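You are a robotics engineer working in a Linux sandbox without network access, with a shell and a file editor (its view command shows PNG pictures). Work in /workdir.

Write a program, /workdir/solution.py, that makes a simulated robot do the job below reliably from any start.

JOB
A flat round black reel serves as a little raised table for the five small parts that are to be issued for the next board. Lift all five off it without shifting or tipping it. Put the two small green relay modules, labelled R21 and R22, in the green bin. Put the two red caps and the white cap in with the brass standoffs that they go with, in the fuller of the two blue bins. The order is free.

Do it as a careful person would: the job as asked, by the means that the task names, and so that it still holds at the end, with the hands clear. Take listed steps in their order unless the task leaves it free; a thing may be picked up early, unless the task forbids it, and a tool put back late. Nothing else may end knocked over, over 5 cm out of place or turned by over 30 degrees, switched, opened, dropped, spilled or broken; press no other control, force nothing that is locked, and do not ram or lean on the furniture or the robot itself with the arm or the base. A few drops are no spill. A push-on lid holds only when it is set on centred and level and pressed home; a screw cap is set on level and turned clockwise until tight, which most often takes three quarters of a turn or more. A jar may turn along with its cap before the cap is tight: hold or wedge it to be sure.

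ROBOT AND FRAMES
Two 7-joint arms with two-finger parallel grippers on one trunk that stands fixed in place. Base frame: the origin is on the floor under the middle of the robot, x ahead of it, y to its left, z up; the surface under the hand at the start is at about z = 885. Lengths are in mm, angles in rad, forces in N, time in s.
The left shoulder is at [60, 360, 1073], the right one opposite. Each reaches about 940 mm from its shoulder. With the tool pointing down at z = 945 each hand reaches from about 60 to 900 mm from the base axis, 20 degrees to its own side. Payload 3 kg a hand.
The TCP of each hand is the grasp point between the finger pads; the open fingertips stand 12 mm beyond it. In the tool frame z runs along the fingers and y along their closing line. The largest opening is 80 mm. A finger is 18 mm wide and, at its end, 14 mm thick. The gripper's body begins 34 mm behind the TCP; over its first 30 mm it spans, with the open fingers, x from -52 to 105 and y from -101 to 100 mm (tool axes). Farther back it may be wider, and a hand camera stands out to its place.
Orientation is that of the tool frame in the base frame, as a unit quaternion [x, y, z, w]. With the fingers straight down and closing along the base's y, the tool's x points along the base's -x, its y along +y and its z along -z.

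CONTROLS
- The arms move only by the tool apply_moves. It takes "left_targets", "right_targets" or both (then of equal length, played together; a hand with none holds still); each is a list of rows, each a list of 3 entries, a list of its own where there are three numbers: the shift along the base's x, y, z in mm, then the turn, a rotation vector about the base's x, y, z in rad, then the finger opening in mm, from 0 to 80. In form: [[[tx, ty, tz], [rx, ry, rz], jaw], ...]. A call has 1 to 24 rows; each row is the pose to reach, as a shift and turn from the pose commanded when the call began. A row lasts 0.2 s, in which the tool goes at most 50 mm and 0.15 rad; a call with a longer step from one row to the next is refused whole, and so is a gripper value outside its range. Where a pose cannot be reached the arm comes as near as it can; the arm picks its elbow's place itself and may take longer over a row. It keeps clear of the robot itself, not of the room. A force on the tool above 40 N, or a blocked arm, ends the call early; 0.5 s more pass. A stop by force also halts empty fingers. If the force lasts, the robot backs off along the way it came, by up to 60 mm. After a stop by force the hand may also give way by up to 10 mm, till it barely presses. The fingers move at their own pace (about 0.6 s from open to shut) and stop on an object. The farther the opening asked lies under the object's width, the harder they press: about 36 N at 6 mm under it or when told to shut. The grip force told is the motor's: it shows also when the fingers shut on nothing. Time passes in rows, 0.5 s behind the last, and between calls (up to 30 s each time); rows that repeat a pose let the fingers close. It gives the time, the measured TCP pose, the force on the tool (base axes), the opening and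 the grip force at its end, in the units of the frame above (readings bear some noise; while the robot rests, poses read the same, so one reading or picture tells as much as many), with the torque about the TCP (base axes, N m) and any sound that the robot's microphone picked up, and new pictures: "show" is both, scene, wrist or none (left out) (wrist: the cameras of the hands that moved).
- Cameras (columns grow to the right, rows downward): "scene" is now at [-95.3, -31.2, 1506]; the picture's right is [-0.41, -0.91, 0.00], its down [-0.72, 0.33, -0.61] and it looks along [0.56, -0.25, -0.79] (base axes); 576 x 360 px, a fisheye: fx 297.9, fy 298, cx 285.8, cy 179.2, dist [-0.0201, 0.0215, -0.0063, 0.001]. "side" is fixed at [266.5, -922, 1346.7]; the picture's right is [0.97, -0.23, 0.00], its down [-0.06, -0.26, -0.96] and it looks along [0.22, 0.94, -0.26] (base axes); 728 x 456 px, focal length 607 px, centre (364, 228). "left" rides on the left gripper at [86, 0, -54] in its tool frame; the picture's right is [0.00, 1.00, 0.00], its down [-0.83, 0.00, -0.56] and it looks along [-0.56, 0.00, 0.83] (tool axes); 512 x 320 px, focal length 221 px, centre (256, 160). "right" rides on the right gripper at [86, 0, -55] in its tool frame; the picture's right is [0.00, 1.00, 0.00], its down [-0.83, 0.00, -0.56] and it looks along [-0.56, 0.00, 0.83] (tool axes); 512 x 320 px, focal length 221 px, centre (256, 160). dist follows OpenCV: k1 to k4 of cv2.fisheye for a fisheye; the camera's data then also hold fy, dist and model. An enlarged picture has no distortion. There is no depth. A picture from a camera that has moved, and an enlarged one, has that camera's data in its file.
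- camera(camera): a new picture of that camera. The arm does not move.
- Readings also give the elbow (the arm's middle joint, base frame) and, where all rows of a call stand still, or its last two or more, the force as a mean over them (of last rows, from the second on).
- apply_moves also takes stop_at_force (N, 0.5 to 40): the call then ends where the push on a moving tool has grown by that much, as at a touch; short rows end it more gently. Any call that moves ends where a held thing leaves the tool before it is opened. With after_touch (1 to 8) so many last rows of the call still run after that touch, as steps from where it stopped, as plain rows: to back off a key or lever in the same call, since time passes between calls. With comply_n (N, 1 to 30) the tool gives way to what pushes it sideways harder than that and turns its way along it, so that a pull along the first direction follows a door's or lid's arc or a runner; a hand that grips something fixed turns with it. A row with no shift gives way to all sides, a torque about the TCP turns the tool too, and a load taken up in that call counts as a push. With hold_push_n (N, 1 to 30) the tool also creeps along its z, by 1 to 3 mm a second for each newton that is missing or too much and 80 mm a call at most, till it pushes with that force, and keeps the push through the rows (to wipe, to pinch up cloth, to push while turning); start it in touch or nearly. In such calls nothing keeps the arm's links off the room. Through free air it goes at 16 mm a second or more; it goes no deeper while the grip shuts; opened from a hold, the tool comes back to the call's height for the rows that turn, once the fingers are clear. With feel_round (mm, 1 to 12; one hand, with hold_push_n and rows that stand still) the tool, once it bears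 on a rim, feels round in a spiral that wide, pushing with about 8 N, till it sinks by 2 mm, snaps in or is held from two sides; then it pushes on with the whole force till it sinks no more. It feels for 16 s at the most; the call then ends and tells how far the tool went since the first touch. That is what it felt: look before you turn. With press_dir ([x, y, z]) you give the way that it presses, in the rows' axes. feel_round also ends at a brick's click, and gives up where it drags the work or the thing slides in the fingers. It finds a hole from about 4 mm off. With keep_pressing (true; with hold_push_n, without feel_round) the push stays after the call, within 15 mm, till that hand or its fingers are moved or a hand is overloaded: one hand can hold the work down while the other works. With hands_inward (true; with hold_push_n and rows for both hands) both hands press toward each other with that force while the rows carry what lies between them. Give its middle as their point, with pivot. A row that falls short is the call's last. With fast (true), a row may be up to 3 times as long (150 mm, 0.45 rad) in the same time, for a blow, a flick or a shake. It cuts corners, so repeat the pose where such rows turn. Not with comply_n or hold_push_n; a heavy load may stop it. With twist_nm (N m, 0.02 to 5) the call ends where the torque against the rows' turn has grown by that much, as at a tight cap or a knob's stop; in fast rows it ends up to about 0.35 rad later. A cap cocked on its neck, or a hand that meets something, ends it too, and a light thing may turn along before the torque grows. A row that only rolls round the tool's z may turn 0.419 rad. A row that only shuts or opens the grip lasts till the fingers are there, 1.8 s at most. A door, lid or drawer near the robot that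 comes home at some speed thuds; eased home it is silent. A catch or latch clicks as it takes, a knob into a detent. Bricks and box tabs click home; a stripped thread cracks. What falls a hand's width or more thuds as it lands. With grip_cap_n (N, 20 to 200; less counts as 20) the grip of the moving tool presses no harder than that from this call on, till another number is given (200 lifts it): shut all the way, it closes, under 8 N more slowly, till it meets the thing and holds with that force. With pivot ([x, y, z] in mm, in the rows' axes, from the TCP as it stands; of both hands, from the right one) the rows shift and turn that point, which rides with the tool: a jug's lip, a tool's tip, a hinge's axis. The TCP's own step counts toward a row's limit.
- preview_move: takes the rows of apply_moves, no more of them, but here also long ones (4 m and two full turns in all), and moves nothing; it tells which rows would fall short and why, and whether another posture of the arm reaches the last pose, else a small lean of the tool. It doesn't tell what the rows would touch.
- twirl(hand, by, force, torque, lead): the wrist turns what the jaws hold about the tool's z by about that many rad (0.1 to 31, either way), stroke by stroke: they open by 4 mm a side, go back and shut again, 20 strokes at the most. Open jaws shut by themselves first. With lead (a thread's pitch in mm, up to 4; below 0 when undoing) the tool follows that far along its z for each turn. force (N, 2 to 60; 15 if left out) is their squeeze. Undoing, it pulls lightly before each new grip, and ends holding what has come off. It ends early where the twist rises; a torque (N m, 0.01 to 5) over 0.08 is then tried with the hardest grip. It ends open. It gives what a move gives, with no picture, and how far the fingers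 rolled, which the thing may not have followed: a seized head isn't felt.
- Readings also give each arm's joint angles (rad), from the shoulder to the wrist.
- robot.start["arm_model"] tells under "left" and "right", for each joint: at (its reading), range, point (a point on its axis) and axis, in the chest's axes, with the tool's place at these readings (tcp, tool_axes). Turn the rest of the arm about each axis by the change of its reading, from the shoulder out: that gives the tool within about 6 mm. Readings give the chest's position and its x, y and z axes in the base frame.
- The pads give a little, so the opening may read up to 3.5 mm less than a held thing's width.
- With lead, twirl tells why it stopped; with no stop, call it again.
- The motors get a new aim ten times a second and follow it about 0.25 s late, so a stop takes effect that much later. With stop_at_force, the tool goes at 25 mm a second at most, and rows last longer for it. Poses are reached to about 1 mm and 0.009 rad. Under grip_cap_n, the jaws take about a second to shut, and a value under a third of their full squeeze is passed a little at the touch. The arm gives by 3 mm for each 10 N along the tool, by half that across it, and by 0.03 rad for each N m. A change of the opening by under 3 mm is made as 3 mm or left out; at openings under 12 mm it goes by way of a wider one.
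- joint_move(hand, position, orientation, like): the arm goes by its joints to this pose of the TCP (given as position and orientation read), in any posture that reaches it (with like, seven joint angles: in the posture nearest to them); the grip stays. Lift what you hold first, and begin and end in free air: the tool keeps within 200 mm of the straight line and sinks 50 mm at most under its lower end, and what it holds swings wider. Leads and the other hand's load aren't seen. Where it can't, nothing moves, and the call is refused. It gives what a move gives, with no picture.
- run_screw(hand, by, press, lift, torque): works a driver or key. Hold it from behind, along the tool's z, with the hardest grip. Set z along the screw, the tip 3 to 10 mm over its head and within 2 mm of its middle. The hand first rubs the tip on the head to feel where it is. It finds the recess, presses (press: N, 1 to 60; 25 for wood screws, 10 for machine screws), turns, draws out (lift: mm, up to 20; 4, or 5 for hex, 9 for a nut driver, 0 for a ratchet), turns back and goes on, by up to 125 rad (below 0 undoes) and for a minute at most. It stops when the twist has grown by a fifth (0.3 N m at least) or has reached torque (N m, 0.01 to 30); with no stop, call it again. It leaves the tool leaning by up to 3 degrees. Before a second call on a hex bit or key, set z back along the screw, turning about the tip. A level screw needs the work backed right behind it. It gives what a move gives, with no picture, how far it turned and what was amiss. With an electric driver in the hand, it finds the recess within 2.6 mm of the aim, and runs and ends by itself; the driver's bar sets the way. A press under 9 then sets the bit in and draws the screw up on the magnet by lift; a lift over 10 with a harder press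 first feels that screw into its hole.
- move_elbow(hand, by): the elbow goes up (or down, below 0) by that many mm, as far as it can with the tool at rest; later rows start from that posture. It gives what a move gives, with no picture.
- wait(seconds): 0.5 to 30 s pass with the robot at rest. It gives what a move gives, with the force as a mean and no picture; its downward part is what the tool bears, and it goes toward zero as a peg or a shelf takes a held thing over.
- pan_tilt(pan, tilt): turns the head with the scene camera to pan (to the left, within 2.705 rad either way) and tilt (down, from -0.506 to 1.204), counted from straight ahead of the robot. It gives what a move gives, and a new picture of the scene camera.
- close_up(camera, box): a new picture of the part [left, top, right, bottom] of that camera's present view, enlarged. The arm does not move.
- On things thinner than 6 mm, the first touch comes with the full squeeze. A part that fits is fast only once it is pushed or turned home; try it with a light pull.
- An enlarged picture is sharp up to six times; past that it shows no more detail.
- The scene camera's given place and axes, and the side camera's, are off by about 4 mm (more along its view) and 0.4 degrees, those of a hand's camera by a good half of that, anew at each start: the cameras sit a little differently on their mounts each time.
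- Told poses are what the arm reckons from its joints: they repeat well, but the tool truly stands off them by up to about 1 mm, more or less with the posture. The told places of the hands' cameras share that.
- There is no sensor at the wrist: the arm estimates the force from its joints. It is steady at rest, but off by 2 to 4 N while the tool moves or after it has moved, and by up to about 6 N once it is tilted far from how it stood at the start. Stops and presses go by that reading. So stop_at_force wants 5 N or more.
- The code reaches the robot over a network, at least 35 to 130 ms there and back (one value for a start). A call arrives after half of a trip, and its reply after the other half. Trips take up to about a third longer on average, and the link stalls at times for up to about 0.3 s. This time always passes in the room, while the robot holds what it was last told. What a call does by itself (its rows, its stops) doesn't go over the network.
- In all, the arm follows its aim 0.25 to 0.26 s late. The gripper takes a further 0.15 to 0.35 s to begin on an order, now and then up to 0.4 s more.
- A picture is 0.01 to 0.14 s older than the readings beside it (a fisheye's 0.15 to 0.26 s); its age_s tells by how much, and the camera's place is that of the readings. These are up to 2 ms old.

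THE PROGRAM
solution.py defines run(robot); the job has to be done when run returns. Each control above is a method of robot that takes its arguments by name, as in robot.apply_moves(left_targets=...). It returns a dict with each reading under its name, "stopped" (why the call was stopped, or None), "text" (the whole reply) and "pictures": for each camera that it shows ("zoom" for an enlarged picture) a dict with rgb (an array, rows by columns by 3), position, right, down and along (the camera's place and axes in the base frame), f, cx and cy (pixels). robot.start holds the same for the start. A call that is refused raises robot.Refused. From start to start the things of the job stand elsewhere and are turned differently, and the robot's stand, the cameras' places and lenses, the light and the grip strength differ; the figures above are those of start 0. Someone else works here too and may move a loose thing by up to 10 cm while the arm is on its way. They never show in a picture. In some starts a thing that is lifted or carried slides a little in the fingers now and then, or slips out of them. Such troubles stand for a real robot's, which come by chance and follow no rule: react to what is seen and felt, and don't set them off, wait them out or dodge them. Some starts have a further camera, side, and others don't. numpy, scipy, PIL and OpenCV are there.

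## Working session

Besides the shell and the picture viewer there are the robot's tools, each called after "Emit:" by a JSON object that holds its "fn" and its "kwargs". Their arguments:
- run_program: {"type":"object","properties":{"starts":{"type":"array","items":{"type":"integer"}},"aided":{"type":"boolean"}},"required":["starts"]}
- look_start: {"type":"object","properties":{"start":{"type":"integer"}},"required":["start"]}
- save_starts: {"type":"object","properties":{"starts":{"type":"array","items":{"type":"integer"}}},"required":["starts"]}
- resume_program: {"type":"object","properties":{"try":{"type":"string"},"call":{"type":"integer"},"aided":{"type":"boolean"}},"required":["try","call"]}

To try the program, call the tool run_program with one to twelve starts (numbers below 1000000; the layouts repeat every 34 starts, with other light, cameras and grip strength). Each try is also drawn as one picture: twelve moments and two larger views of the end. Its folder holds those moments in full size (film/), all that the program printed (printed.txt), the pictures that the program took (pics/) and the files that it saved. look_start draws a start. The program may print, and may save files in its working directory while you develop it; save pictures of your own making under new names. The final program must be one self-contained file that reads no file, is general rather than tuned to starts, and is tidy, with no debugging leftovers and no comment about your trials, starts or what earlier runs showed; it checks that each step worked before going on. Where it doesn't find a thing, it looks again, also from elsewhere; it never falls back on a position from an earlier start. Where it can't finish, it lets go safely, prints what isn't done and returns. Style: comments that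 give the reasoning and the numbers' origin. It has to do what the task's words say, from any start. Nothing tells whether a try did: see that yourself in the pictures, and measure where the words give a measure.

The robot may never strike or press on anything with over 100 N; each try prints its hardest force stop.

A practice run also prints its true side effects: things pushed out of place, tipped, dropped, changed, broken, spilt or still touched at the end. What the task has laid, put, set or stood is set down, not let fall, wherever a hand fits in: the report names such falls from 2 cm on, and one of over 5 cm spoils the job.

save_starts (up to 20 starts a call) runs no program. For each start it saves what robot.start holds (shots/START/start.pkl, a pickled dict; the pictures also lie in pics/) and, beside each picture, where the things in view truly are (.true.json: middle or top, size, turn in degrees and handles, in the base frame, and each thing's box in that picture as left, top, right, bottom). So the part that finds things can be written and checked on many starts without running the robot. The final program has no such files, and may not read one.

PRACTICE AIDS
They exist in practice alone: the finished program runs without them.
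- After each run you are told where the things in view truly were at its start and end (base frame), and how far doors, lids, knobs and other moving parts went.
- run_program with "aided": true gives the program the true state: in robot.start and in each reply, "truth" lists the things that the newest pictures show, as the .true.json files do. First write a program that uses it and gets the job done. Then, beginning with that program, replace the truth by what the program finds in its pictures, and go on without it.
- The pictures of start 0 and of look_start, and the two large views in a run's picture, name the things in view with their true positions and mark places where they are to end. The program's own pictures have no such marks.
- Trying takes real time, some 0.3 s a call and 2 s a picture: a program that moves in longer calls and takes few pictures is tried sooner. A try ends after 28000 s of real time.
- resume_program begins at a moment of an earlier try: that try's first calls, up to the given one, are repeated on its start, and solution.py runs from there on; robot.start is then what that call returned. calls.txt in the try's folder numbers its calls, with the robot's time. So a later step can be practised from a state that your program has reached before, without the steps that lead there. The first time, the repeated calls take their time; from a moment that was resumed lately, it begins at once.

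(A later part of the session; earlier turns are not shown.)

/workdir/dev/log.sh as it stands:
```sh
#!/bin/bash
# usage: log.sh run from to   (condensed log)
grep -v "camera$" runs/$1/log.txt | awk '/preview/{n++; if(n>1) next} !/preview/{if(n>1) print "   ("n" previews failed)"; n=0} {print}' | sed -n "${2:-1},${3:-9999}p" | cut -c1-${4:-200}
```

```bash
cd /workdir && cat src/f_job.py
```

```text
# ---------------------------------------------------------------- the job

WANTED = {'module': 2, 'red cap': 2, 'white cap': 1}        # modules first: that frees room round the caps
BIN_OF = {'module': 'green bin', 'red cap': 'blue bin', 'white cap': 'blue bin'}
CRUISE = BENCH + REEL_HEIGHT + 75       # the fingertips then pass 39 mm over the tallest part on the reel
SWING = 45                              # how much lower a module's long end can hang when it turns in the pads
TOUCH = 6                               # N; the force reading wanders by up to 4 N in motion
PATIENCE = 8                            # so many steps may go wrong before the job is given up


class Job:
    def __init__(self, robot):
        self.robot = robot
        self.arms = [Arm(robot, 'right'), Arm(robot, 'left')]
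        self.arm = self.arms[0]         # the arm at work; the other one stays parked
        self.held = None                # (part, grip) while something is in the fingers
        self.fixtures = {}              # reel, green bin, (fuller) blue bin and spare bin
        self.heap_view = None           # the last view into the blue bin
        self.contents = {kind: [] for kind in WANTED}       # what was put or seen in the bins
        self.lifted = dict.fromkeys(WANTED, 0)
        self.counted = dict.fromkeys(WANTED, 0)             # the most that one look has shown in its bin
        self.slips = []                 # places where a part left the fingers, not yet searched
        self.blocked = []               # tool poses at which a grip or a set-down went wrong

    # ------------------------------------------------------------ moving

    def move(self, poses, step=42.0, **options):
        """Moves the arm at work and tells if it touched. Any stop that wasn't asked for is trouble."""
        stopped = self.arm.follow(poses, step, **options)
        if self.held and self.arm.opening < 5:
            kind, self.held = self.held[0].kind, None
            self.slips.append(self.arm.pose[:3, 3])
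            raise Trouble(f'the {kind} slipped out of the fingers')
        if stopped and 'stop_at_force' not in options:
            raise Trouble(f'the arm was stopped: {stopped}')
        if not stopped and np.linalg.norm(self.arm.pose[:3, 3] - poses[-1][:3, 3]) > 6:
            raise Trouble('the arm fell short of its aim')
        return bool(stopped)

    def aloft(self, pose):
        """The pose at cruising height: straight above, or back along the fingers where that is too far."""
        swing = SWING if self.held and self.held[0].kind == 'module' else 0
        rise = max(0.0, CRUISE + swing / 2 - pose[2, 3])
        if self.arm.strain(raised(pose, rise)) < 0.5:
            return raised(pose, rise)
        return pose @ frame([0, 0, rise / pose[2, 2]])

    def route(self, pose):
        return [self.aloft(self.arm.pose), self.aloft(pose), pose]

    def park(self):
        """Takes the arm at work up and out to its side, and unwinds it there."""
        arm = self.arm
        x, y = arm.shoulder
        rest = pointing([x + 280, 1.8 * y, 1250], 0)
        arm.jaw = 80.0
        if arm.can_follow(self.route(rest)):
            self.move(self.route(rest))
        else:                                       # higher first: a move by the joints may sink by 50 mm
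            arm.follow([self.aloft(arm.pose), self.aloft(arm.pose) @ frame([0, 0, -90])])
        if (arm.is_wound() or apart(arm.pose, rest) > 20) and not arm.unwind(rest):
            raise Trouble('the arm could not be parked')

    def in_turn(self, options, change, limit):
        """Yields the best (merit, arm, ...) options with that arm put to work; changing arms costs merit."""
        for _ in range(min(limit, len(options))):
            options.sort(key=lambda option: option[0] - change * (option[1] is not self.arm))
            if not self.held and (options[-1][1] is not self.arm or self.arm.is_wound()):
                self.park()
                self.arm = options[-1][1]
            yield options.pop()

    # ------------------------------------------------------------ looking

    def view(self, hiding=()):
        """A picture from the hand at work. What it holds, and the things given, hide what is behind them."""
        hiding = list(hiding)
        if self.held:
            part, grip = self.held
            hiding.append(part.at(self.arm.pose @ np.linalg.inv(grip.pose)))
        return self.arm.view([solid for thing in hiding for solid in thing.solids])

    def look(self, point, slants, distance, hiding=(), turn=0.0):
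        """Views of a point from above, one for each slant, with the hand turned by about `turn`.

        For a far point the views slant more, looking outward. None come back if none can be reached.
        """
        options = []
        for arm, way, more in itertools.product([self.arm] if self.held else self.arms,
                                                np.arange(12) * np.pi / 6, (0, 0.2, 0.4, 0.6)):
            poses = [vantage(point, arm.yaw + turn + way, slant + more, distance, CRUISE, self.held)
                     for slant in slants]
            strain = max(map(arm.strain, poses))
            turning = abs(abs(arm.unwound(poses[0])[3] - arm.yaw) - turn)
            if strain < 1.2:
                options.append((-5 * strain - turning - 10 * more, arm, poses))
        for _, arm, poses in self.in_turn(options, 6, 12):
            if arm.can_follow(self.route(poses[0]) + poses[1:]):
                if not self.held:
                    arm.jaw = 80.0
                views = []
                for pose in poses:
                    self.move(self.route(pose))
                    views.append(self.view(hiding))
                return views
        return []

    def head_views(self):
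        """Wide views from the head: ahead first, then to either side."""
        for pan, tilt in ((0.0, 0.8), (0.45, 0.9), (-0.45, 0.9)):
            self.robot.pan_tilt(pan=pan, tilt=tilt)
            yield View(self.robot.camera(camera='scene')['pictures']['scene'])

    def inspect(self, kind, near, turn):
        """Finds the reel or a bin near a place with the hand camera, and notes it; tells if it did."""
        point = np.array([*near[:2], BENCH + sum(FIXTURES[kind][2:])])
        if kind == 'reel':
            views = self.look(point, (0.3, -0.4), 230, turn=turn)
        else:
            views = self.look(point, (0,), 290, [self.fixtures['reel']], turn)
        found = views and find_fixtures(views, kind, near, 160)
        if kind == 'blue bin' and found:
            if len(found) < 2:                      # the fuller one can only be told by seeing both
                return False
            found = sorted(found[:2], key=lambda container: -brass_share(views[0], container))
            self.fixtures['spare bin'], self.heap_view = found[1], views[0]
        if found:
            self.fixtures[kind] = found[0]
        return bool(found)

    def locate(self, kind, views):
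        """Takes hints from wide views until the hand camera bears one out, from one side or another."""
        for view in views:
            hints = [thing.place for thing in find_fixtures([view], kind, [550, 0], 550)[:2]]
            if kind == 'blue bin' and len(hints) == 2 and np.linalg.norm(hints[0] - hints[1]) < 200:
                hints = [np.mean(hints, 0)]
            if any(self.inspect(kind, hint, turn) for hint in hints for turn in (0.0, 1.0)):
                return
            if not self.held:
                self.park()
        raise Trouble(f'the {kind} was not found')

    def relocate(self, kind):
        """A thing that is not where it was has been moved by 10 cm at most."""
        known = [self.fixtures[name].place for name in (kind, 'spare bin')[:1 + (kind == 'blue bin')]]
        if not any(self.inspect(kind, np.mean(known, 0), turn) for turn in (0.0, 1.0)):
            self.locate(kind, self.head_views())

    def overview(self, kind, turn=0.0):
        """Views of the reel or a bin, whose pose is brought up to date. The far bin allows only one."""
        for _ in range(2):
            thing = self.fixtures[kind]
            views = self.look(thing.place + FIXTURES[kind][2] * UP, (0,) if kind == 'blue bin' else (0.1, -0.35),
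                              200, [self.fixtures['reel']] * (kind != 'reel'), turn)
            seen = fit(views, thing, 10)
            if seen.support > 0.5:
                self.fixtures[kind] = seen
                return views
            self.relocate(kind)
        raise Trouble(f'the {kind} can no longer be made out')

    def is_ruled_out(self, part):
        """What the fingers have missed three times was only a look-alike."""
        return sum(np.linalg.norm(tool[:3, 3] - part.middle) < 22 for tool in self.blocked) >= 3

    def parts_on_reel(self):
        """From above, the reel's white label can pass for the white cap, or hide it.

        So only a clear cap counts there. For a part that is missing, slanted views from four sides
        show what stands up from the reel. Labels and glare on a module's board never count.
        """
        def find(views, kind, least):
            modules = [part for part in parts if part.kind == 'module']
            return [part for part in find_parts(views, kind, middle, REEL_RADIUS, least=least)
                    if np.linalg.norm((part.middle - middle)[:2]) < REEL_RADIUS and not self.is_ruled_out(part)
                    and not any(is_on_board(part, module) for module in modules)]

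        above, slanted, parts = self.overview('reel'), [], []
        middle = self.fixtures['reel'].place
        for kind, count in WANTED.items():
            found = find(above, kind, 0.7 if kind == 'white cap' else 0.5)
            if len(found) + self.counted[kind] < count:
                slanted = slanted or [view for turn in (0.0, 1.5)
                                      for view in self.look(middle, (-0.75, 0.5), 200, turn=turn)]
                found = max(found, slanted and find(slanted, kind, 0.5), key=len)
            parts += found[:count]
        return parts

    def parts_in_bin(self, views, name, kind):
        container = self.fixtures[name]
        floor = container.place + {'green bin': BIN_FLOOR, 'spare bin': BIN_FLOOR + 3, 'blue bin': 15}[name] * UP
        return [part for part in find_parts(views, kind, floor, 80, container.model[0][0])
                if is_inside(part, container)]

    def count_contents(self, name, turn=0.0):
        """Looks into a bin and counts its parts. One that is hidden by another is still there.

        A module that was set down on its back is green on green; it was felt until it lay there.
        """
        views = self.overview(name, turn)
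        for kind in WANTED:
            if BIN_OF[kind] == name:
                felt = [part for part in self.contents[kind] if kind == 'module' and part.pose[2, 2] < -0.5]
                seen = (felt + self.parts_in_bin(views, name, kind))[:min(self.lifted[kind], WANTED[kind])]
                self.counted[kind] = max(self.counted[kind], len(seen))
                if len(seen) >= len(self.contents[kind]):
                    self.contents[kind] = seen
        if name == 'blue bin':
            self.heap_view = views[0]

    def missing(self, loose=()):
        """The kinds of which a part was seen neither in its bin nor among the loose ones."""
        return [kind for kind, count in WANTED.items()
                if self.counted[kind] + sum(part.kind == kind for part in loose) < count]

    def strays_near(self, place, kinds):
        """Parts of these kinds on the bench round a place, or there in a bin that isn't theirs."""
        floor = np.array([*place[:2], BENCH])
        views = self.look(floor, (0.2, -0.3), 220, [self.fixtures['reel']])
        bins = [name for name in self.fixtures if name != 'reel']
        strays = []
        for kind in kinds if views else ():
            # The reel and the bins have the parts' colours; what lies in a bin is sought on its own floor.
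            found = [part for part in find_parts(views, kind, floor, 130, 'bench')
                     if not any(is_inside(part, self.fixtures[name]) for name in bins)]
            for name in bins:
                if name != BIN_OF[kind] and np.linalg.norm((self.fixtures[name].place - floor)[:2]) < 130:
                    found += self.parts_in_bin(views, name, kind)
            strays += [part for part in found if not self.is_ruled_out(part)][:1]
        return strays

    def search(self, loose):
        """Adds the missing parts to the loose ones, as far as they can be found.

        It looks into their bins, then where they slipped, along the ways to their bins, and round the reel.
        """
        for name, turn in itertools.product(('green bin', 'blue bin'), (0.0, 1.5)):
            if any(BIN_OF[kind] == name and self.lifted[kind] for kind in self.missing(loose)):
                self.count_contents(name, turn)
        kinds, reel = self.missing(loose), self.fixtures['reel'].place
        ways = [place for kind in kinds for place in np.linspace(self.fixtures[BIN_OF[kind]].place, reel, 5)[:-1]]
        places, self.slips = [*self.slips, *ways, *(reel + drum(150, (0,), corners=6))], []
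        for i, place in enumerate(places if kinds else ()):
            if all(np.linalg.norm((place - earlier)[:2]) > 50 for earlier in places[:i]):
                strays = self.strays_near(place, kinds)
                if strays:
                    return strays + loose
        return loose

    # ------------------------------------------------------------ planning

    def obstacles(self, others=()):
        return columns([*self.fixtures.values(), *itertools.chain(*self.contents.values()), *others])

    def doubt(self, tool):
        """How much speaks against a tool pose for being like one at which the hand was blocked."""
        return sum(8 * max(0, abs(tool[:3, 1] @ other[:3, 1]) - 0.5)
                   for other in self.blocked if apart(tool, other) < 15)

    def spots(self, arms, kind, grip):
        """Where these arms can set such a part down, as (merit, arm, tool pose), the best first."""
        container, obstacles, rated = self.fixtures[BIN_OF[kind]], self.obstacles(), []
        if kind == 'module':
            spots = list(module_spots(container, grip, obstacles, self.fixtures['reel'], not self.contents[kind]))
        for arm in arms:
            if kind != 'module':
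                spots = cap_spots(arm, container, grip, obstacles, self.heap_view)
            rated += sorted([(merit - 4 * strain - self.doubt(tool), arm, tool) for merit, tool in spots
                             for strain in [max(arm.strain(tool), arm.strain(raised(tool, 55)))] if strain < 1.2],
                            key=by_merit)[:4]
        return sorted(rated, key=by_merit)

    def plan(self, part, others):
        """The grip that leaves most room at both ends of the way; its arm is put to work."""
        ground = (Hull(drum(300, (0,), *part.middle[:2], corners=4)[:, :2]), part.foot)
        obstacles, roomy = [*self.obstacles(others), ground], []
        for grip in grips(part):
            tool = part.pose @ grip.pose
            if tool[2, 2] < -0.65:                  # the fingers point down, within 50 degrees
                hand = np.vstack([hand_points(grip.wide) - back * UP for back in (0, 16, 32)])
                room = clearance(carry(tool, hand), obstacles)
                if room > 2:
                    roomy.append((room - grip.cost - self.doubt(tool), grip, tool))
        options, spots = [], None
        for ease, grip, tool in sorted(roomy, key=by_merit)[:14 if part.kind == 'module' else None]:
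            if spots is None or part.kind == 'module':      # a cap is round, so its grip doesn't matter there
                spots = self.spots(self.arms, part.kind, grip)
            for arm in self.arms:
                strain = max(arm.strain(tool), arm.strain(raised(tool, 60)))
                for merit, _, goal in [spot for spot in spots if spot[1] is arm and strain < 1.2][:2]:
                    turning = abs(arm.unwound(goal)[3] - arm.unwound(tool)[3])
                    options.append((ease + merit - 4 * strain - 0.3 * turning, arm, grip, goal))
        for _, arm, grip, goal in self.in_turn(options, 1.5, 20):
            tool, above = part.pose @ grip.pose, raised(goal, 55)
            if arm.can_follow([*self.route(tool), self.aloft(tool), self.aloft(above), above, goal]):
                return grip
        return None

    # ------------------------------------------------------------ handling

    def pick(self, part, grip):
        """Comes in along the fingers with a look on the way and one at the end, grips and lifts."""
        arm, least = self.arm, 0.45 * part.support          # from close by, the fingers hide much of it
        arm.jaw = grip.wide
        self.move(self.route(raised(part.pose @ grip.pose @ frame([0, 0, -32]), 28)))
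        for back in (32, 0):
            tool = part.pose @ grip.pose
            if self.move([tool @ frame([0, 0, -back])], 5, stop_at_force=TOUCH):
                self.blocked.append(tool)
                raise Trouble(f'the hand touched something beside the {part.kind}')
            seen = fit([self.view()], part, 6)
            if seen.support < least or apart(seen.pose, part.pose) > (7 if back else 4.5):
                self.blocked.append(tool)
                raise Trouble(f'the {part.kind} is not where it was')
            if back:                                # a cap's turn means nothing, and the grip keeps its own
                part = seen if part.kind == 'module' else part.at(frame(seen.middle - part.middle) @ part.pose)
        if not -4.5 < arm.grip(0) - grip.width < 4:         # the pads give by up to 3.5 mm
            arm.grip(grip.wide)
            self.blocked.append(tool)
            raise Trouble(f'the fingers did not shut on the {part.kind}')
        self.held = part, grip
        self.lifted[part.kind] += 1
        self.move([raised(tool, 20)], 8)

    def set_down(self):
        """Takes a last look from just over the bin, goes down to a touch and lets go."""
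        arm, (part, grip) = self.arm, self.held
        name = BIN_OF[part.kind]
        # A part that has slid in the fingers, or meets the heap, touches early. Even the low front
        # rim would stop it higher than this, 29.5 mm over the floor.
        highest = 27
        for _ in range(4):
            container = self.fixtures[name]
            goal = next((tool for _, _, tool in self.spots([arm], part.kind, grip)
                         if arm.can_follow([*self.route(raised(tool, 55)), tool])), None)
            if goal is None:
                break
            self.move(self.route(raised(goal, 55)), 32)
            seen = fit([self.view([self.fixtures['reel']])], container, 4, NUDGE)
            if seen.support > 0.4:
                goal = seen.pose @ np.linalg.inv(container.pose) @ goal
                self.move([raised(goal, 50)])
                touched = self.move([goal], 4, stop_at_force=TOUCH)
                there = part.at(arm.pose @ np.linalg.inv(grip.pose))
                height = there.foot - container.place[2] - BIN_FLOOR
                if not touched or height < highest or arm.pose[2, 3] < goal[2, 3] + 5:
                    self.contents[part.kind].append(there)
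                    self.let_go()
                    return
                if part.kind == 'module':           # stopped so high again, it stands on its swung-down end
                    highest = SWING
                self.blocked.append(goal)
                self.move([raised(goal, 55)], 20)
            self.relocate(name)
        raise Trouble(f'no way was found to set the {part.kind} down in the {name}')

    def let_go(self):
        grip, self.held = self.held[1], None
        self.arm.grip(grip.loose)
        self.move([raised(self.arm.pose, 15)], 8)
        self.move([raised(self.arm.pose, 40)], 20)

    def back_off(self):
        """After trouble: what is still held goes back to where it lay, and the hand rises clear."""
        if self.held:
            part, grip = self.held
            tool = raised(part.pose @ grip.pose, 3)         # it may have slid, and must not press on the reel
            self.move(self.route(raised(tool, 20)), 32)
            self.move([tool], 3, stop_at_force=TOUCH)
            self.let_go()
        if self.arm.pose[2, 3] < CRUISE - 45:
            self.move([raised(self.arm.pose, 45)], 20)

    def transfer(self, parts):
        """Takes the first of these parts that can be gripped to its bin, and looks whether it is there."""
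        for part in parts:
            grip = self.plan(part, [other for other in parts if other is not part])
            if grip:
                self.pick(part, grip)
                self.set_down()
                self.count_contents(BIN_OF[part.kind])
                return
        raise Trouble('no part can be gripped as they lie')

    def work(self):
        for self.arm in reversed(self.arms):
            self.park()
            self.view()                             # a second picture of the fingers, for the camera's place
        first = [next(self.head_views())]
        for kind in FIXTURES:
            self.locate(kind, itertools.chain(first, self.head_views()))
        for _ in range(sum(WANTED.values()) + 1 + PATIENCE):
            try:
                self.back_off()
                loose = self.parts_on_reel()
                if self.missing(loose) and (self.slips or not loose):
                    loose = self.search(loose)
                if not loose:
                    return
                self.transfer(loose)
            except Trouble as trouble:
                print(f'Trying again: {trouble}.')


def run(robot):
    job = Job(robot)
    for step in (job.work, job.back_off, job.park):
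        try:
            step()
        except (Trouble, robot.Refused) as trouble:
            print(f'Giving up: {trouble}.')
    for kind in job.missing():
        print(f'Not done: {job.counted[kind]} of {WANTED[kind]} {kind}(s) seen in the {BIN_OF[kind]}.')
    if not job.missing():
        print('Done: all five parts were seen in their bins.')
```

Emit:
{"fn": "run_program", "kwargs": {"starts": [7,14,19,23,32,13], "aided": true}}

```text
start 7: the program ran to its end; ended at 594 s after 344 calls; force stops 0; side effects: none; picture: runs/022_start7/film.png
truly, at the start (base frame, mm): relay module middle [355.0, -3.0, 977.0], turned -90.0 degrees; green pass bin top [287.0, 384.0, 888.0], turned 91.0 degrees; relay module middle [355.0, -97.0, 977.0], turned -90.0 degrees; red dust cap middle [275.0, 10.0, 974.0], turned -90.0 degrees; main standoff bin top [811.0, -64.0, 916.0], turned -90.0 degrees; white dust cap middle [250.0, -50.0, 974.0], turned -90.0 degrees; red dust cap middle [275.0, -110.0, 974.0], turned -90.0 degrees; component reel middle [320.0, -50.0, 958.0], turned -90.0 degrees; bowl controller plug middle [836.0, 440.0, 1100.0], turned -90.0 degrees; freshly soldered board middle [540.0, 250.0, 890.0], turned -90.0 degrees; bowl controller cord middle [810.0, 465.0, 1027.0]; feed rate dial middle [691.0, 442.0, 928.0], turned to -45.0 degrees (shut -45.0, open 45.0); bowl feeder switch middle [695.0, 500.0, 927.0], turned to -12.0 degrees (shut -12.0, open 12.0); driver spindle middle [505.0, -106.0, 916.0], slid to -0.0 (shut 0.0, open 8.0); amber standoff driver middle [523.0, -220.0, 913.0], turned 180.0 degrees; hexagon socket middle [505.0, -81.0, 916.0], turned to 0.0 degrees (shut 0.0, open 360.0)
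truly, at the end (base frame, mm): relay module middle [288.0, 344.0, 900.0], turned 1.0 degrees; green pass bin top [287.0, 384.0, 888.0], turned 91.0 degrees; relay module middle [286.0, 407.0, 901.0], turned -89.0 degrees; red dust cap middle [796.0, -95.0, 943.0], turned -81.0 degrees; main standoff bin top [811.0, -64.0, 916.0], turned -90.0 degrees; white dust cap middle [848.0, -100.0, 942.0], turned -100.0 degrees; red dust cap middle [828.0, -29.0, 932.0], turned -81.0 degrees; component reel middle [320.0, -50.0, 958.0], turned -90.0 degrees; route card middle [470.0, 700.0, 886.0], turned -90.0 degrees; orange driver cord middle [507.0, -689.0, 892.0]; antistatic brush middle [490.0, 480.0, 902.0], turned -80.0 degrees; front right spare board standoff middle [581.0, -608.0, 917.0], turned to 0.0 degrees (shut 0.0, open 1440.0); ink pad middle [590.0, 610.0, 893.0], turned -90.0 degrees; rubber stamp middle [600.0, 740.0, 924.0], turned -90.0 degrees; green pass bin middle [287.0, 385.0, 907.0], turned 91.0 degrees; second row middle spare board standoff middle [611.0, -536.0, 914.0], turned to 1440.0 degrees (shut 0.0, open 1440.0)
truly, parts that move: feed rate dial turns from -45 (shut) to 45 (open) degrees: -45 at the start, -45 to -45 on the way, -45 at the end; bowl feeder switch turns from -12 (shut) to 12 (open) degrees: -12 at the start, -12 to -12 on the way, -12 at the end; driver spindle slides from 0 (shut) to 8 (open) mm: -0 at the start, -0 to -0 on the way, -0 at the end; hexagon socket turns from 0 (shut) to 360 (open) degrees: 0 at the start, 0 to 0 on the way, 0 at the end; front right spare board standoff turns from 0 (shut) to 1440 (open) degrees: 0 at the start, 0 to 0 on the way, 0 at the end; second row middle spare board standoff turns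 from 0 (shut) to 1440 (open) degrees: 1440 at the start, 1440 to 1440 on the way, 1440 at the end; conveyor main switch turns from -45 (shut) to 45 (open) degrees: 45 at the start, 45 to 45 on the way, 45 at the end
Trying again: the blue bin was not found.
Not done: 1 of 2 module(s) seen in the green bin.

start 14: the program ran to its end; ended at 312 s after 163 calls; force stops 0; side effects: none; picture: runs/022_start14/film.png
truly, at the start (base frame, mm): relay module middle [405.0, -3.0, 977.0], turned -90.0 degrees; green pass bin top [382.0, 88.0, 888.0], turned 178.0 degrees; relay module middle [405.0, -97.0, 977.0], turned -90.0 degrees; red dust cap middle [325.0, 10.0, 974.0], turned -90.0 degrees; main standoff bin top [861.0, -64.0, 916.0], turned -90.0 degrees; white dust cap middle [300.0, -50.0, 974.0], turned -90.0 degrees; red dust cap middle [325.0, -110.0, 974.0], turned -90.0 degrees; component reel middle [370.0, -50.0, 958.0], turned -90.0 degrees; amber standoff driver middle [573.0, -220.0, 913.0], turned 180.0 degrees; front left spare board standoff middle [634.0, -453.0, 917.0], turned to 0.0 degrees (shut 0.0, open 1440.0); left edge near spare board standoff middle [726.0, -392.0, 914.0], turned to 1440.0 degrees (shut 0.0, open 1440.0); second row left spare board standoff middle [684.0, -448.0, 914.0], turned to 1440.0 degrees (shut 0.0, open 1440.0); left edge far spare board standoff middle [767.0, -392.0, 914.0], turned to 1440.0 degrees (shut 0.0, open 1440.0); third row left spare board standoff middle [734.0, -450.0, 914.0], turned to 1440.0 degrees (shut 0.0, open 1440.0); driver spindle middle [555.0, -106.0, 916.0], slid to -0.0 (shut 0.0, open 8.0); second row middle spare board standoff middle [661.0, -536.0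, 914.0], turned to 1440.0 degrees (shut 0.0, open 1440.0)
truly, at the end (base frame, mm): relay module middle [359.0, 88.0, 900.0], turned 88.0 degrees; green pass bin top [382.0, 88.0, 888.0], turned 178.0 degrees; relay module middle [420.0, 88.0, 900.0], turned 88.0 degrees; red dust cap middle [886.0, -32.0, 928.0], turned 35.0 degrees; main standoff bin top [861.0, -64.0, 916.0], turned -90.0 degrees; white dust cap middle [858.0, -30.0, 936.0], turned -85.0 degrees; red dust cap middle [838.0, -71.0, 943.0], turned -98.0 degrees; component reel middle [370.0, -50.0, 958.0], turned -90.0 degrees; route card middle [520.0, 700.0, 886.0], turned -90.0 degrees; orange driver cord middle [557.0, -689.0, 892.0]; antistatic brush middle [540.0, 480.0, 902.0], turned -80.0 degrees; front right spare board standoff middle [631.0, -608.0, 917.0], turned to 0.0 degrees (shut 0.0, open 1440.0)
truly, parts that move: front left spare board standoff turns from 0 (shut) to 1440 (open) degrees: 0 at the start, 0 to 0 on the way, 0 at the end; left edge near spare board standoff turns from 0 (shut) to 1440 (open) degrees: 1440 at the start, 1440 to 1440 on the way, 1440 at the end; second row left spare board standoff turns from 0 (shut) to 1440 (open) degrees: 1440 at the start, 1440 to 1440 on the way, 1440 at the end; left edge far spare board standoff turns from 0 (shut) to 1440 (open) degrees: 1440 at the start, 1440 to 1440 on the way, 1440 at the end; third row left spare board standoff turns from 0 (shut) to 1440 (open) degrees: 1440 at the start, 1440 to 1440 on the way, 1440 at the end; driver spindle slides from 0 (shut) to 8 (open) mm: -0 at the start, -0 to -0 on the way, -0 at the end; second row middle spare board standoff turns from 0 (shut) to 1440 (open) degrees: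 1440 at the start, 1440 to 1440 on the way, 1440 at the end; front right spare board standoff turns from 0 (shut) to 1440 (open) degrees: 0 at the start, 0 to 0 on the way, 0 at the end
Trying again: the red cap is not where it was.
Done: all five parts were seen in their bins.

start 19: the program ran to its end; ended at 365 s after 200 calls; force stops 0; side effects: none; picture: runs/022_start19/film.png
truly, at the start (base frame, mm): relay module middle [355.0, -53.0, 977.0], turned -90.0 degrees; green pass bin top [301.0, 64.0, 888.0], turned -94.0 degrees; relay module middle [355.0, -147.0, 977.0], turned -90.0 degrees; red dust cap middle [275.0, -40.0, 974.0], turned -90.0 degrees; main standoff bin top [811.0, -114.0, 916.0], turned -90.0 degrees; white dust cap middle [250.0, -100.0, 974.0], turned -90.0 degrees; red dust cap middle [275.0, -160.0, 974.0], turned -90.0 degrees; component reel middle [320.0, -100.0, 958.0], turned -90.0 degrees; amber standoff driver middle [523.0, -270.0, 913.0], turned -180.0 degrees; steel screw middle [530.0, 20.0, 891.0], turned -5.0 degrees; steel screw middle [508.0, 20.0, 891.0], turned -29.0 degrees; steel screw middle [487.0, 20.0, 891.0], turned -53.0 degrees; grey screw dish middle [510.0, -1.0, 892.0], turned -90.0 degrees; steel screw middle [529.0, -17.0, 891.0], turned 7.0 degrees; steel screw middle [507.0, -16.0, 891.0], turned -17.0 degrees; steel screw middle [486.0, -16.0, 891.0], turned -41.0 degrees
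truly, at the end (base frame, mm): relay module middle [298.0, 45.0, 900.0], turned -4.0 degrees; green pass bin top [301.0, 64.0, 888.0], turned -94.0 degrees; relay module middle [304.0, 97.0, 900.0], turned -4.0 degrees; red dust cap middle [822.0, -69.0, 931.0], turned -86.0 degrees; main standoff bin top [811.0, -114.0, 916.0], turned -90.0 degrees; white dust cap middle [789.0, -138.0, 939.0], turned -91.0 degrees; red dust cap middle [844.0, -57.0, 925.0], turned -29.0 degrees; component reel middle [320.0, -100.0, 958.0], turned -90.0 degrees; route card middle [470.0, 650.0, 886.0], turned -90.0 degrees; orange driver cord middle [507.0, -739.0, 892.0]; front right spare board standoff middle [581.0, -657.0, 917.0], turned to 0.0 degrees (shut 0.0, open 1440.0); rubber stamp middle [600.0, 690.0, 924.0], turned -90.0 degrees; antistatic brush middle [490.0, 430.0, 902.0], turned -80.0 degrees; second row middle spare board standoff middle [611.0, -586.0, 914.0], turned to 1440.0 degrees (shut 0.0, open 1440.0); ink pad middle [590.0, 560.0, 893.0], turned -90.0 degrees; front left spare board standoff middle [584.0, -503.0, 917.0], turned to 0.0 degrees (shut 0.0, open 1440.0)
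truly, parts that move: driver spindle slides from 0 (shut) to 8 (open) mm: -0 at the start, -0 to -0 on the way, -0 at the end; hexagon socket turns from 0 (shut) to 360 (open) degrees: 0 at the start, 0 to 0 on the way, 0 at the end; front left spare board standoff turns from 0 (shut) to 1440 (open) degrees: 0 at the start, 0 to 0 on the way, 0 at the end; front right spare board standoff turns from 0 (shut) to 1440 (open) degrees: 0 at the start, 0 to 0 on the way, 0 at the end; second row middle spare board standoff turns from 0 (shut) to 1440 (open) degrees: 1440 at the start, 1440 to 1440 on the way, 1440 at the end
Done: all five parts were seen in their bins.

start 23: the program ran to its end; ended at 262 s after 152 calls; force stops 0; side effects: none; picture: runs/022_start23/film.png
truly, at the start (base frame, mm): relay module middle [455.0, -3.0, 977.0], turned -90.0 degrees; green pass bin top [351.0, 161.0, 888.0], turned -169.0 degrees; relay module middle [455.0, -97.0, 977.0], turned -90.0 degrees; red dust cap middle [375.0, 10.0, 974.0], turned -90.0 degrees; white dust cap middle [350.0, -50.0, 974.0], turned -90.0 degrees; red dust cap middle [375.0, -110.0, 974.0], turned -90.0 degrees; component reel middle [420.0, -50.0, 958.0], turned -90.0 degrees; amber standoff driver middle [623.0, -220.0, 913.0], turned 180.0 degrees; freshly soldered board middle [640.0, 250.0, 890.0], turned -90.0 degrees; driver spindle middle [605.0, -106.0, 916.0], slid to -0.0 (shut 0.0, open 8.0); hexagon socket middle [605.0, -81.0, 916.0], turned to 0.0 degrees (shut 0.0, open 360.0); flux cleaner pot middle [420.0, -50.0, 918.0], turned -90.0 degrees; steel screw middle [704.0, 40.0, 891.0], turned -5.0 degrees; steel screw middle [660.0, 5.0, 891.0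], turned -41.0 degrees; grey screw dish middle [684.0, 20.0, 892.0], turned -90.0 degrees; steel screw middle [681.0, 5.0, 891.0], turned -17.0 degrees
truly, at the end (base frame, mm): relay module middle [334.0, 156.0, 900.0], turned -78.0 degrees; green pass bin top [351.0, 161.0, 888.0], turned -169.0 degrees; relay module middle [389.0, 166.0, 900.0], turned -78.0 degrees; red dust cap middle [920.0, -100.0, 950.0], turned -88.0 degrees; white dust cap middle [888.0, -89.0, 939.0], turned -92.0 degrees; red dust cap middle [909.0, -55.0, 947.0], turned -87.0 degrees; component reel middle [420.0, -50.0, 958.0], turned -90.0 degrees; route card middle [570.0, 700.0, 886.0], turned -90.0 degrees; orange driver cord middle [607.0, -689.0, 892.0]
truly, parts that move: driver spindle slides from 0 (shut) to 8 (open) mm: -0 at the start, -0 to -0 on the way, -0 at the end; hexagon socket turns from 0 (shut) to 360 (open) degrees: 0 at the start, 0 to 0 on the way, 0 at the end; front left spare board standoff turns from 0 (shut) to 1440 (open) degrees: 0 at the start, 0 to 0 on the way, 0 at the end; second row left spare board standoff turns from 0 (shut) to 1440 (open) degrees: 1440 at the start, 1440 to 1440 on the way, 1440 at the end; left edge near spare board standoff turns from 0 (shut) to 1440 (open) degrees: 1440 at the start, 1440 to 1440 on the way, 1440 at the end; front left brass standoff turns from 0 (shut) to 1440 (open) degrees: 0 at the start, 0 to 0 on the way, 0 at the end; front power board standoff turns from 0 (shut) to 1440 (open) degrees: 1440 at the start, 1440 to 1440 on the way, 1440 at the end; second row left brass standoff turns from 0 (shut) to 1440 (open) degrees: 0 at the start, 0 to 0 on the way, 0 at the end
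Done: all five parts were seen in their bins.

start 32: the program ran to its end; ended at 385 s after 205 calls; force stops 0; side effects: none; picture: runs/022_start32/film.png
truly, at the start (base frame, mm): relay module middle [455.0, -3.0, 977.0], turned -90.0 degrees; green pass bin top [436.0, 144.0, 888.0], turned 106.0 degrees; relay module middle [455.0, -97.0, 977.0], turned -90.0 degrees; red dust cap middle [375.0, 10.0, 974.0], turned -90.0 degrees; white dust cap middle [350.0, -50.0, 974.0], turned -90.0 degrees; red dust cap middle [375.0, -110.0, 974.0], turned -90.0 degrees; component reel middle [420.0, -50.0, 958.0], turned -90.0 degrees; freshly soldered board middle [640.0, 250.0, 890.0], turned -90.0 degrees; amber standoff driver middle [623.0, -220.0, 913.0], turned -180.0 degrees; green pass bin middle [436.0, 145.0, 907.0], turned 106.0 degrees; driver spindle middle [605.0, -105.0, 916.0], slid to -0.0 (shut 0.0, open 8.0); steel screw middle [554.0, 41.0, 891.0], turned -53.0 degrees; steel screw middle [575.0, 41.0, 891.0], turned -29.0 degrees; steel screw middle [597.0, 41.0, 891.0], turned -5.0 degrees; hexagon socket middle [605.0, -81.0, 916.0], turned to 0.0 degrees (shut 0.0, open 360.0); antistatic brush middle [590.0, 480.0, 902.0], turned -80.0 degrees
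truly, at the end (base frame, mm): relay module middle [450.0, 108.0, 900.0], turned -165.0 degrees; green pass bin top [436.0, 144.0, 888.0], turned 106.0 degrees; relay module middle [433.0, 159.0, 900.0], turned 16.0 degrees; red dust cap middle [919.0, -101.0, 950.0], turned -91.0 degrees; white dust cap middle [903.0, -50.0, 945.0], turned -86.0 degrees; red dust cap middle [885.0, -94.0, 938.0], turned -41.0 degrees; component reel middle [420.0, -50.0, 958.0], turned -90.0 degrees; route card middle [570.0, 700.0, 886.0], turned -90.0 degrees; orange driver cord middle [607.0, -689.0, 892.0]
truly, parts that move: driver spindle slides from 0 (shut) to 8 (open) mm: -0 at the start, -0 to -0 on the way, -0 at the end; hexagon socket turns from 0 (shut) to 360 (open) degrees: 0 at the start, 0 to 0 on the way, 0 at the end; front left spare board standoff turns from 0 (shut) to 1440 (open) degrees: 0 at the start, 0 to 0 on the way, 0 at the end; second row left spare board standoff turns from 0 (shut) to 1440 (open) degrees: 1440 at the start, 1440 to 1440 on the way, 1440 at the end; left edge near spare board standoff turns from 0 (shut) to 1440 (open) degrees: 1440 at the start, 1440 to 1440 on the way, 1440 at the end; third row left spare board standoff turns from 0 (shut) to 1440 (open) degrees: 1440 at the start, 1440 to 1440 on the way, 1440 at the end; left edge far spare board standoff turns from 0 (shut) to 1440 (open) degrees: 1440 at the start, 1440 to 1440 on the way, 1440 at the end; front power board standoff turns from 0 (shut) to 1440 (open) degrees: 1440 at the start, 1440 to 1440 on the way, 1440 at the end
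Trying again: the module slipped out of the fingers.
Done: all five parts were seen in their bins.

start 13: the program ran to its end; ended at 477 s after 285 calls; force stops 0; side effects: none; picture: runs/022_start13/film.png
truly, at the start (base frame, mm): relay module middle [405.0, -53.0, 977.0], turned -90.0 degrees; green pass bin top [426.0, 147.0, 888.0], turned -110.0 degrees; relay module middle [405.0, -147.0, 977.0], turned -90.0 degrees; red dust cap middle [325.0, -40.0, 974.0], turned -90.0 degrees; main standoff bin top [861.0, -114.0, 916.0], turned -90.0 degrees; white dust cap middle [300.0, -100.0, 974.0], turned -90.0 degrees; red dust cap middle [325.0, -160.0, 974.0], turned -90.0 degrees; component reel middle [370.0, -100.0, 958.0], turned -90.0 degrees; amber standoff driver middle [573.0, -270.0, 913.0], turned -180.0 degrees; driver spindle middle [555.0, -155.0, 916.0], slid to -0.0 (shut 0.0, open 8.0); hexagon socket middle [555.0, -131.0, 916.0], turned to 0.0 degrees (shut 0.0, open 360.0); freshly soldered board middle [590.0, 200.0, 890.0], turned -90.0 degrees; flux cleaner pot middle [370.0, -100.0, 918.0], turned -90.0 degrees; bowl controller plug middle [886.0, 390.0, 1100.0], turned -90.0 degrees; steel screw middle [610.0, -9.0, 891.0], turned -5.0 degrees; steel screw middle [588.0, -9.0, 891.0], turned -29.0 degrees
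truly, at the end (base frame, mm): relay module middle [440.0, 178.0, 900.0], turned -20.0 degrees; green pass bin top [426.0, 147.0, 888.0], turned -110.0 degrees; relay module middle [417.0, 119.0, 900.0], turned -20.0 degrees; red dust cap middle [897.0, -68.0, 928.0], turned -55.0 degrees; main standoff bin top [861.0, -114.0, 916.0], turned -90.0 degrees; white dust cap middle [898.0, -138.0, 945.0], turned -81.0 degrees; red dust cap middle [855.0, -80.0, 933.0], turned -89.0 degrees; component reel middle [370.0, -100.0, 958.0], turned -90.0 degrees; route card middle [520.0, 650.0, 886.0], turned -90.0 degrees; orange driver cord middle [557.0, -739.0, 892.0]; front right spare board standoff middle [631.0, -657.0, 917.0], turned to 0.0 degrees (shut 0.0, open 1440.0)
truly, parts that move: driver spindle slides from 0 (shut) to 8 (open) mm: -0 at the start, -0 to -0 on the way, -0 at the end; hexagon socket turns from 0 (shut) to 360 (open) degrees: 0 at the start, 0 to 0 on the way, 0 at the end; front right spare board standoff turns from 0 (shut) to 1440 (open) degrees: 0 at the start, 0 to 0 on the way, 0 at the end; feed rate dial turns from -45 (shut) to 45 (open) degrees: -45 at the start, -45 to -45 on the way, -45 at the end
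Trying again: the module is not where it was.
Not done: 1 of 2 module(s) seen in the green bin.
```

```bash
cd /workdir && dev/log.sh 022_start7 1 200 190 | grep -v "^#[0-9]* [0-9]*s [rl] \[[-0-9, ]*\] w=[0-9.]* *$" | head -120
```

```text
#2 4s l [340, 648, 1250] w=79.9  ('sbin', 691, -62, 935, -90, 0)
#5 9s r [340, -648, 1249] w=79.9  ('gbin', 287, 385, 907, 91, 0)
#7 pan_tilt
    find_fixtures [reel] -> [<reel [320.6, -45.5, 965.0] y-2 t0 s0.79>] 
    find_fixtures [reel] -> [<reel [319.2, -49.3, 964.8] y179 t0 s0.81>] 
    find_fixtures [green bin] -> [<green bin [286.3, 390.9, 885.0] y91 t0 s0.91> <green bin [1041.8, -44.7, 885.0] y-85 t0 s0.62> <green bin [748.5, -434.9, 885.0] y-179 t0 s0.61>] 
    find_fixtures [green bin] -> [<green bin [289.3, 384.0, 885.0] y91 t0 s0.91>] 
    find_fixtures [blue bin] -> [<blue bin [690.0, -53.5, 913.0] y-90 t0 s0.74> <blue bin [807.9, -57.9, 913.0] y-90 t0 s0.60>] 
    find_fixtures [blue bin] -> [<blue bin [695.4, -60.3, 913.0] y-91 t0 s0.88> <blue bin [812.3, -70.2, 913.0] y88 t0 s0.62>] 
#22 39s r [250, -49, 1074] w=79.9  ('pot', 320, -50, 918, -90, 0)
    fit [] -> <reel [322.3, -50.5, 964.8] y-177 t0 s0.70> 
    find_parts [module] -> [<module [357.0, -3.7, 976.6] y-89 t0 s0.72> <module [357.0, -97.5, 976.6] y-90 t0 s0.69>] 
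    find_parts [red cap] -> [<red cap [277.0, -110.6, 973.8] y4 t0 s1.00> <red cap [276.9, 9.9, 973.8] y-10 t0 s0.96>] 
    find_parts [white cap] -> [<white cap [251.1, -50.3, 973.8] y-1 t0 s0.96>] 
    plan [] -> <grip w15.2 [14.0, 3.1, 16.6] c0.0 y180> (24.4s)
    fit [] -> <module [355.4, -2.7, 976.6] y-90 t0 s0.83> 
    fit [] -> <module [355.9, -2.1, 976.6] y-90 t0 s0.76> 
#32 68s r [358, -17, 982] w=14.0  ('mod', 354, -3, 977, -90, 0)
#33 70s r [359, -17, 1001] w=14.0  ('mod', 355, -3, 996, -90, 1)
    spots [module] -> [[7.67 right [304.0, 348.0, 905.0]] [7.55 right [276.0, 346.0, 905.0]]] 
#35 75s r [304, 348, 959] w=14.0  ('mod', 290, 344, 954, 0, 0)
#36 camera ('mod', 290, 343, 954, 0, 0)
    fit [] -> <green bin [288.5, 384.0, 885.0] y91 t0 s0.84> 
#37 76s r [303, 348, 955] w=14.0  ('mod', 289, 344, 950, 1, 1)
#38 80s r [302, 348, 905] w=14.0  ('mod', 288, 344, 900, 1, 0)
    fit [] -> <green bin [288.8, 384.6, 885.0] y91 t0 s0.79> 
    find_parts [module green] -> [] 
    fit [] -> <reel [321.8, -51.2, 964.8] y-177 t0 s0.80> 
    find_parts [module] -> [<module [356.8, -97.7, 976.6] y-90 t0 s0.72>] 
#55 111s r [340, -649, 1250] w=79.9 JOINT [0.199, -0.691, -0.684, 2.072, -0.412, 1.635, -0.393] 
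    find_parts [module] -> [<module [355.4, -97.5, 976.6] y-90 t0 s0.54>] 
    find_parts [red cap] -> [<red cap [276.6, -110.9, 973.8] y10 t0 s0.98> <red cap [276.9, 9.3, 973.8] y-8 t0 s0.98>] 
    find_parts [white cap] -> [<white cap [251.2, -50.7, 973.8] y2 t0 s0.98>] 
#67 preview right hand would fall short: row 6, 8 (row 6: the arm is stretched; short by 8.0 mm and 0.017 rad; no clear posture reaches the last pose from here; it does with the tool turned 
    plan [] -> <grip w15.2 [14.0, 3.1, 18.5] c1.5 y180> (35.2s)
    fit [] -> <module [355.9, -96.7, 976.6] y-90 t0 s0.82> 
    fit [] -> <module [356.0, -95.5, 976.6] y-90 t0 s0.79> 
#74 162s r [358, -111, 983] w=14.0  ('mod', 354, -97, 977, -90, 0)
#75 163s r [359, -111, 1003] w=14.0  ('mod', 355, -97, 996, -90, 1)
    spots [module] -> [[4.40 right [292.0, 394.0, 912.0]] [1.70 right [274.0, 414.0, 906.0]]] 
#77 168s r [292, 394, 967] w=14.0  ('mod', 287, 408, 960, -88, 0)
    fit [] -> <green bin [287.6, 383.7, 885.0] y91 t0 s0.65> 
#79 170s r [290, 392, 962] w=14.0  ('mod', 286, 407, 955, -88, 1)
#80 174s r [292, 393, 912] w=14.0  ('mod', 287, 407, 905, -89, 0)
#81 175s r [291, 393, 912] w=21.2  ('mod', 286, 407, 901, -89, 1)
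    fit [] -> <green bin [288.7, 385.1, 885.0] y91 t0 s0.88> 
    find_parts [module green] -> [<module [288.4, 407.6, 899.9] y-89 t0 s0.79>] 
    fit [] -> <reel [321.8, -50.6, 964.8] y-176 t0 s0.92> 
    find_parts [module] -> [] 
    find_parts [module] -> [] 
    find_parts [red cap] -> [<red cap [276.9, -110.5, 973.8] y12 t0 s1.00> <red cap [276.9, 9.7, 973.8] y-8 t0 s0.96>] 
    find_parts [white cap] -> [<white cap [251.0, -50.3, 973.8] y-2 t0 s0.94>] 
    plan [] -> <grip w18.0 [-0.0, -0.0, 15.5] c0.0 y168> (9.1s)
    fit [] -> <red cap [276.0, -109.7, 973.8] y11 t0 s1.00> 
    fit [] -> <red cap [275.8, -109.9, 973.8] y9 t0 s0.98> 
#113 231s r [275, -110, 1000] w=16.6  ('red', 275, -110, 993, -91, 0)
    spots [red cap] -> [[4.56 right [787.0, -114.0, 941.0]] [4.29 right [825.0, -36.0, 935.0]]] 
#115 236s r [787, -114, 996] w=16.6  ('red', 786, -114, 989, -92, 0)
    fit [] -> <blue bin [812.9, -71.4, 913.0] y90 t0 s0.41> 
#117 238s r [788, -116, 991] w=16.6  ('red', 787, -116, 984, -90, 0)
#118 240s r [788, -116, 970] w=16.6 stopped in row 7 (right hand): the force on the tool changed by as much as was asked; the commanded pose now l ('red', 787, -117, 963, -90, 0)
#119 241s r [790, -116, 996] w=16.6  ('red', 788, -116, 989, -90, 0)
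#121 244s r [683, -66, 1165] w=16.6  ('red', 684, -66, 1157, -90, 13)
    find_fixtures [blue bin] -> [<blue bin [695.3, -61.4, 913.0] y-90 t0 s0.86>] 
#124 247s r [694, -27, 1164] w=16.6  ('red', 694, -27, 1157, -122, 13)
    find_fixtures [blue bin] -> [<blue bin [694.5, -61.9, 913.0] y-90 t0 s0.88>] 
#126 pan_tilt
    find_fixtures [blue bin] -> [<blue bin [689.3, -53.5, 913.0] y-90 t0 s0.79> <blue bin [805.5, -57.6, 913.0] y-91 t0 s0.60>] 
#129 251s r [688, -18, 1165] w=16.6  ('red', 688, -19, 1158, -123, 13)
    find_fixtures [blue bin] -> [<blue bin [694.7, -61.9, 913.0] y-90 t0 s0.79>] 
#132 255s r [683, -85, 1165] w=16.6  ('red', 684, -85, 1158, -66, 13)
    find_fixtures [blue bin] -> [<blue bin [696.1, -60.8, 913.0] y-90 t0 s0.85>] 
#134 pan_tilt ('red', 684, -85, 1158, -65, 13)
    find_fixtures [blue bin] -> [<blue bin [687.0, -54.4, 913.0] y-90 t0 s0.70> <blue bin [804.1, -58.8, 913.0] y-88 t0 s0.62>] 
#137 260s r [681, -86, 1165] w=16.6  ('red', 682, -86, 1158, -65, 13)
    find_fixtures [blue bin] -> [<blue bin [695.7, -60.7, 913.0] y-91 t0 s0.85>] 
#140 264s r [689, -13, 1164] w=16.6  ('red', 690, -14, 1157, -128, 13)
    find_fixtures [blue bin] -> [<blue bin [694.5, -62.0, 913.0] y-90 t0 s0.75>] 
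#142 pan_tilt
    find_fixtures [blue bin] -> [<blue bin [693.9, -54.0, 913.0] y-90 t0 s0.70> <blue bin [781.8, -88.8, 913.0] y2 t0 s0.56>] 
#145 269s r [682, -28, 1165] w=16.6  ('red', 683, -28, 1157, -129, 13)
    find_fixtures [blue bin] -> [<blue bin [694.5, -62.1, 913.0] y-90 t0 s0.79>] 
#148 273s r [671, -96, 1165] w=16.6  ('red', 672, -96, 1158, -71, 13)
    find_fixtures [blue bin] -> [<blue bin [695.8, -61.1, 913.0] y-91 t0 s0.84>] 
!!! Trying again: the blue bin was not found.
#150 278s r [276, -110, 1003] w=16.6  ('red', 275, -110, 996, -90, 0)
#151 280s r [277, -110, 983] w=16.6  ('red', 276, -110, 976, -91, 0)
#152 281s r [277, -110, 983] w=23.8  ('red', 275, -110, 974, -91, 0)
    fit [] -> <reel [321.9, -50.8, 964.8] y-177 t0 s0.90> 
    find_parts [module] -> [] 
    find_parts [module] -> [] 
    find_parts [red cap] -> [<red cap [277.1, -110.8, 973.8] y6 t0 s1.00> <red cap [276.8, 9.7, 973.8] y-9 t0 s0.96>] 
    find_parts [white cap] -> [<white cap [250.8, -50.6, 973.8] y-7 t0 s0.94>] 
    plan [] -> <grip w18.0 [-0.0, -0.0, 15.5] c0.0 y-141> (7.2s)
    fit [] -> <red cap [276.6, -109.3, 973.8] y-2 t0 s1.00> 
    fit [] -> <red cap [276.0, -110.1, 973.8] y11 t0 s0.85> 
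#177 324s r [277, -109, 980] w=16.6  ('red', 276, -110, 974, -91, 0)
#178 325s r [276, -109, 1000] w=16.6  ('red', 275, -110, 994, -91, 0)
    spots [red cap] -> [[4.29 right [825.0, -36.0, 935.0]] [4.05 right [823.0, -116.0, 941.0]]] 
#180 331s r [826, -35, 990] w=16.6  ('red', 826, -35, 983, -91, 17)
    fit [] -> <blue bin [813.0, -66.6, 913.0] y90 t0 s0.58> 
#182 332s r [825, -32, 986] w=16.6  ('red', 825, -32, 979, -89, 17)
#183 336s r [826, -32, 945] w=16.6 stopped in row 13 (right hand): the force on the tool changed by as much as was asked; the commanded pose now  ('red', 826, -31, 938, -90, 17)
#184 337s r [825, -31, 945] w=23.8  ('red', 829, -30, 933, -83, 21)
    fit [] -> <blue bin [815.0, -72.7, 913.0] y90 t0 s0.52> 
    find_parts [red cap blue] -> [<red cap [829.9, -30.1, 937.0] y1 t0 s0.91>] 
    find_parts [white cap blue] -> [<white cap [744.2, -147.5, 937.0] y-6 t0 s0.45>] 
    fit [] -> <reel [321.7, -50.9, 964.8] y-178 t0 s0.93> 
    find_parts [module] -> [] 
    find_parts [module] -> [] 
    find_parts [red cap] -> [<red cap [276.7, 9.4, 973.8] y16 t0 s1.00>] 
    find_parts [white cap] -> [<white cap [250.7, -50.8, 973.8] y0 t0 s0.91>] 
    plan [] -> <grip w18.0 [-0.0, 0.0, 15.5] c0.0 y179> (6.3s)
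    fit [] -> <red cap [275.5, 9.9, 973.8] y10 t0 s1.00> 
    fit [] -> <red cap [275.5, 9.8, 973.8] y16 t0 s0.98> 
#214 386s r [275, 10, 1001] w=16.6  ('red', 275, 9, 995, -90, 0)
    spots [red cap] -> [[4.17 right [803.0, -88.0, 932.0]] [4.11 right [803.0, -58.0, 932.0]]] 
#216 392s r [803, -88, 987] w=16.6  ('red', 804, -88, 981, -85, 6)
#217 camera ('red', 804, -87, 980, -85, 6)
    fit [] -> <blue bin [814.2, -76.8, 913.0] y90 t0 s0.60> 
```

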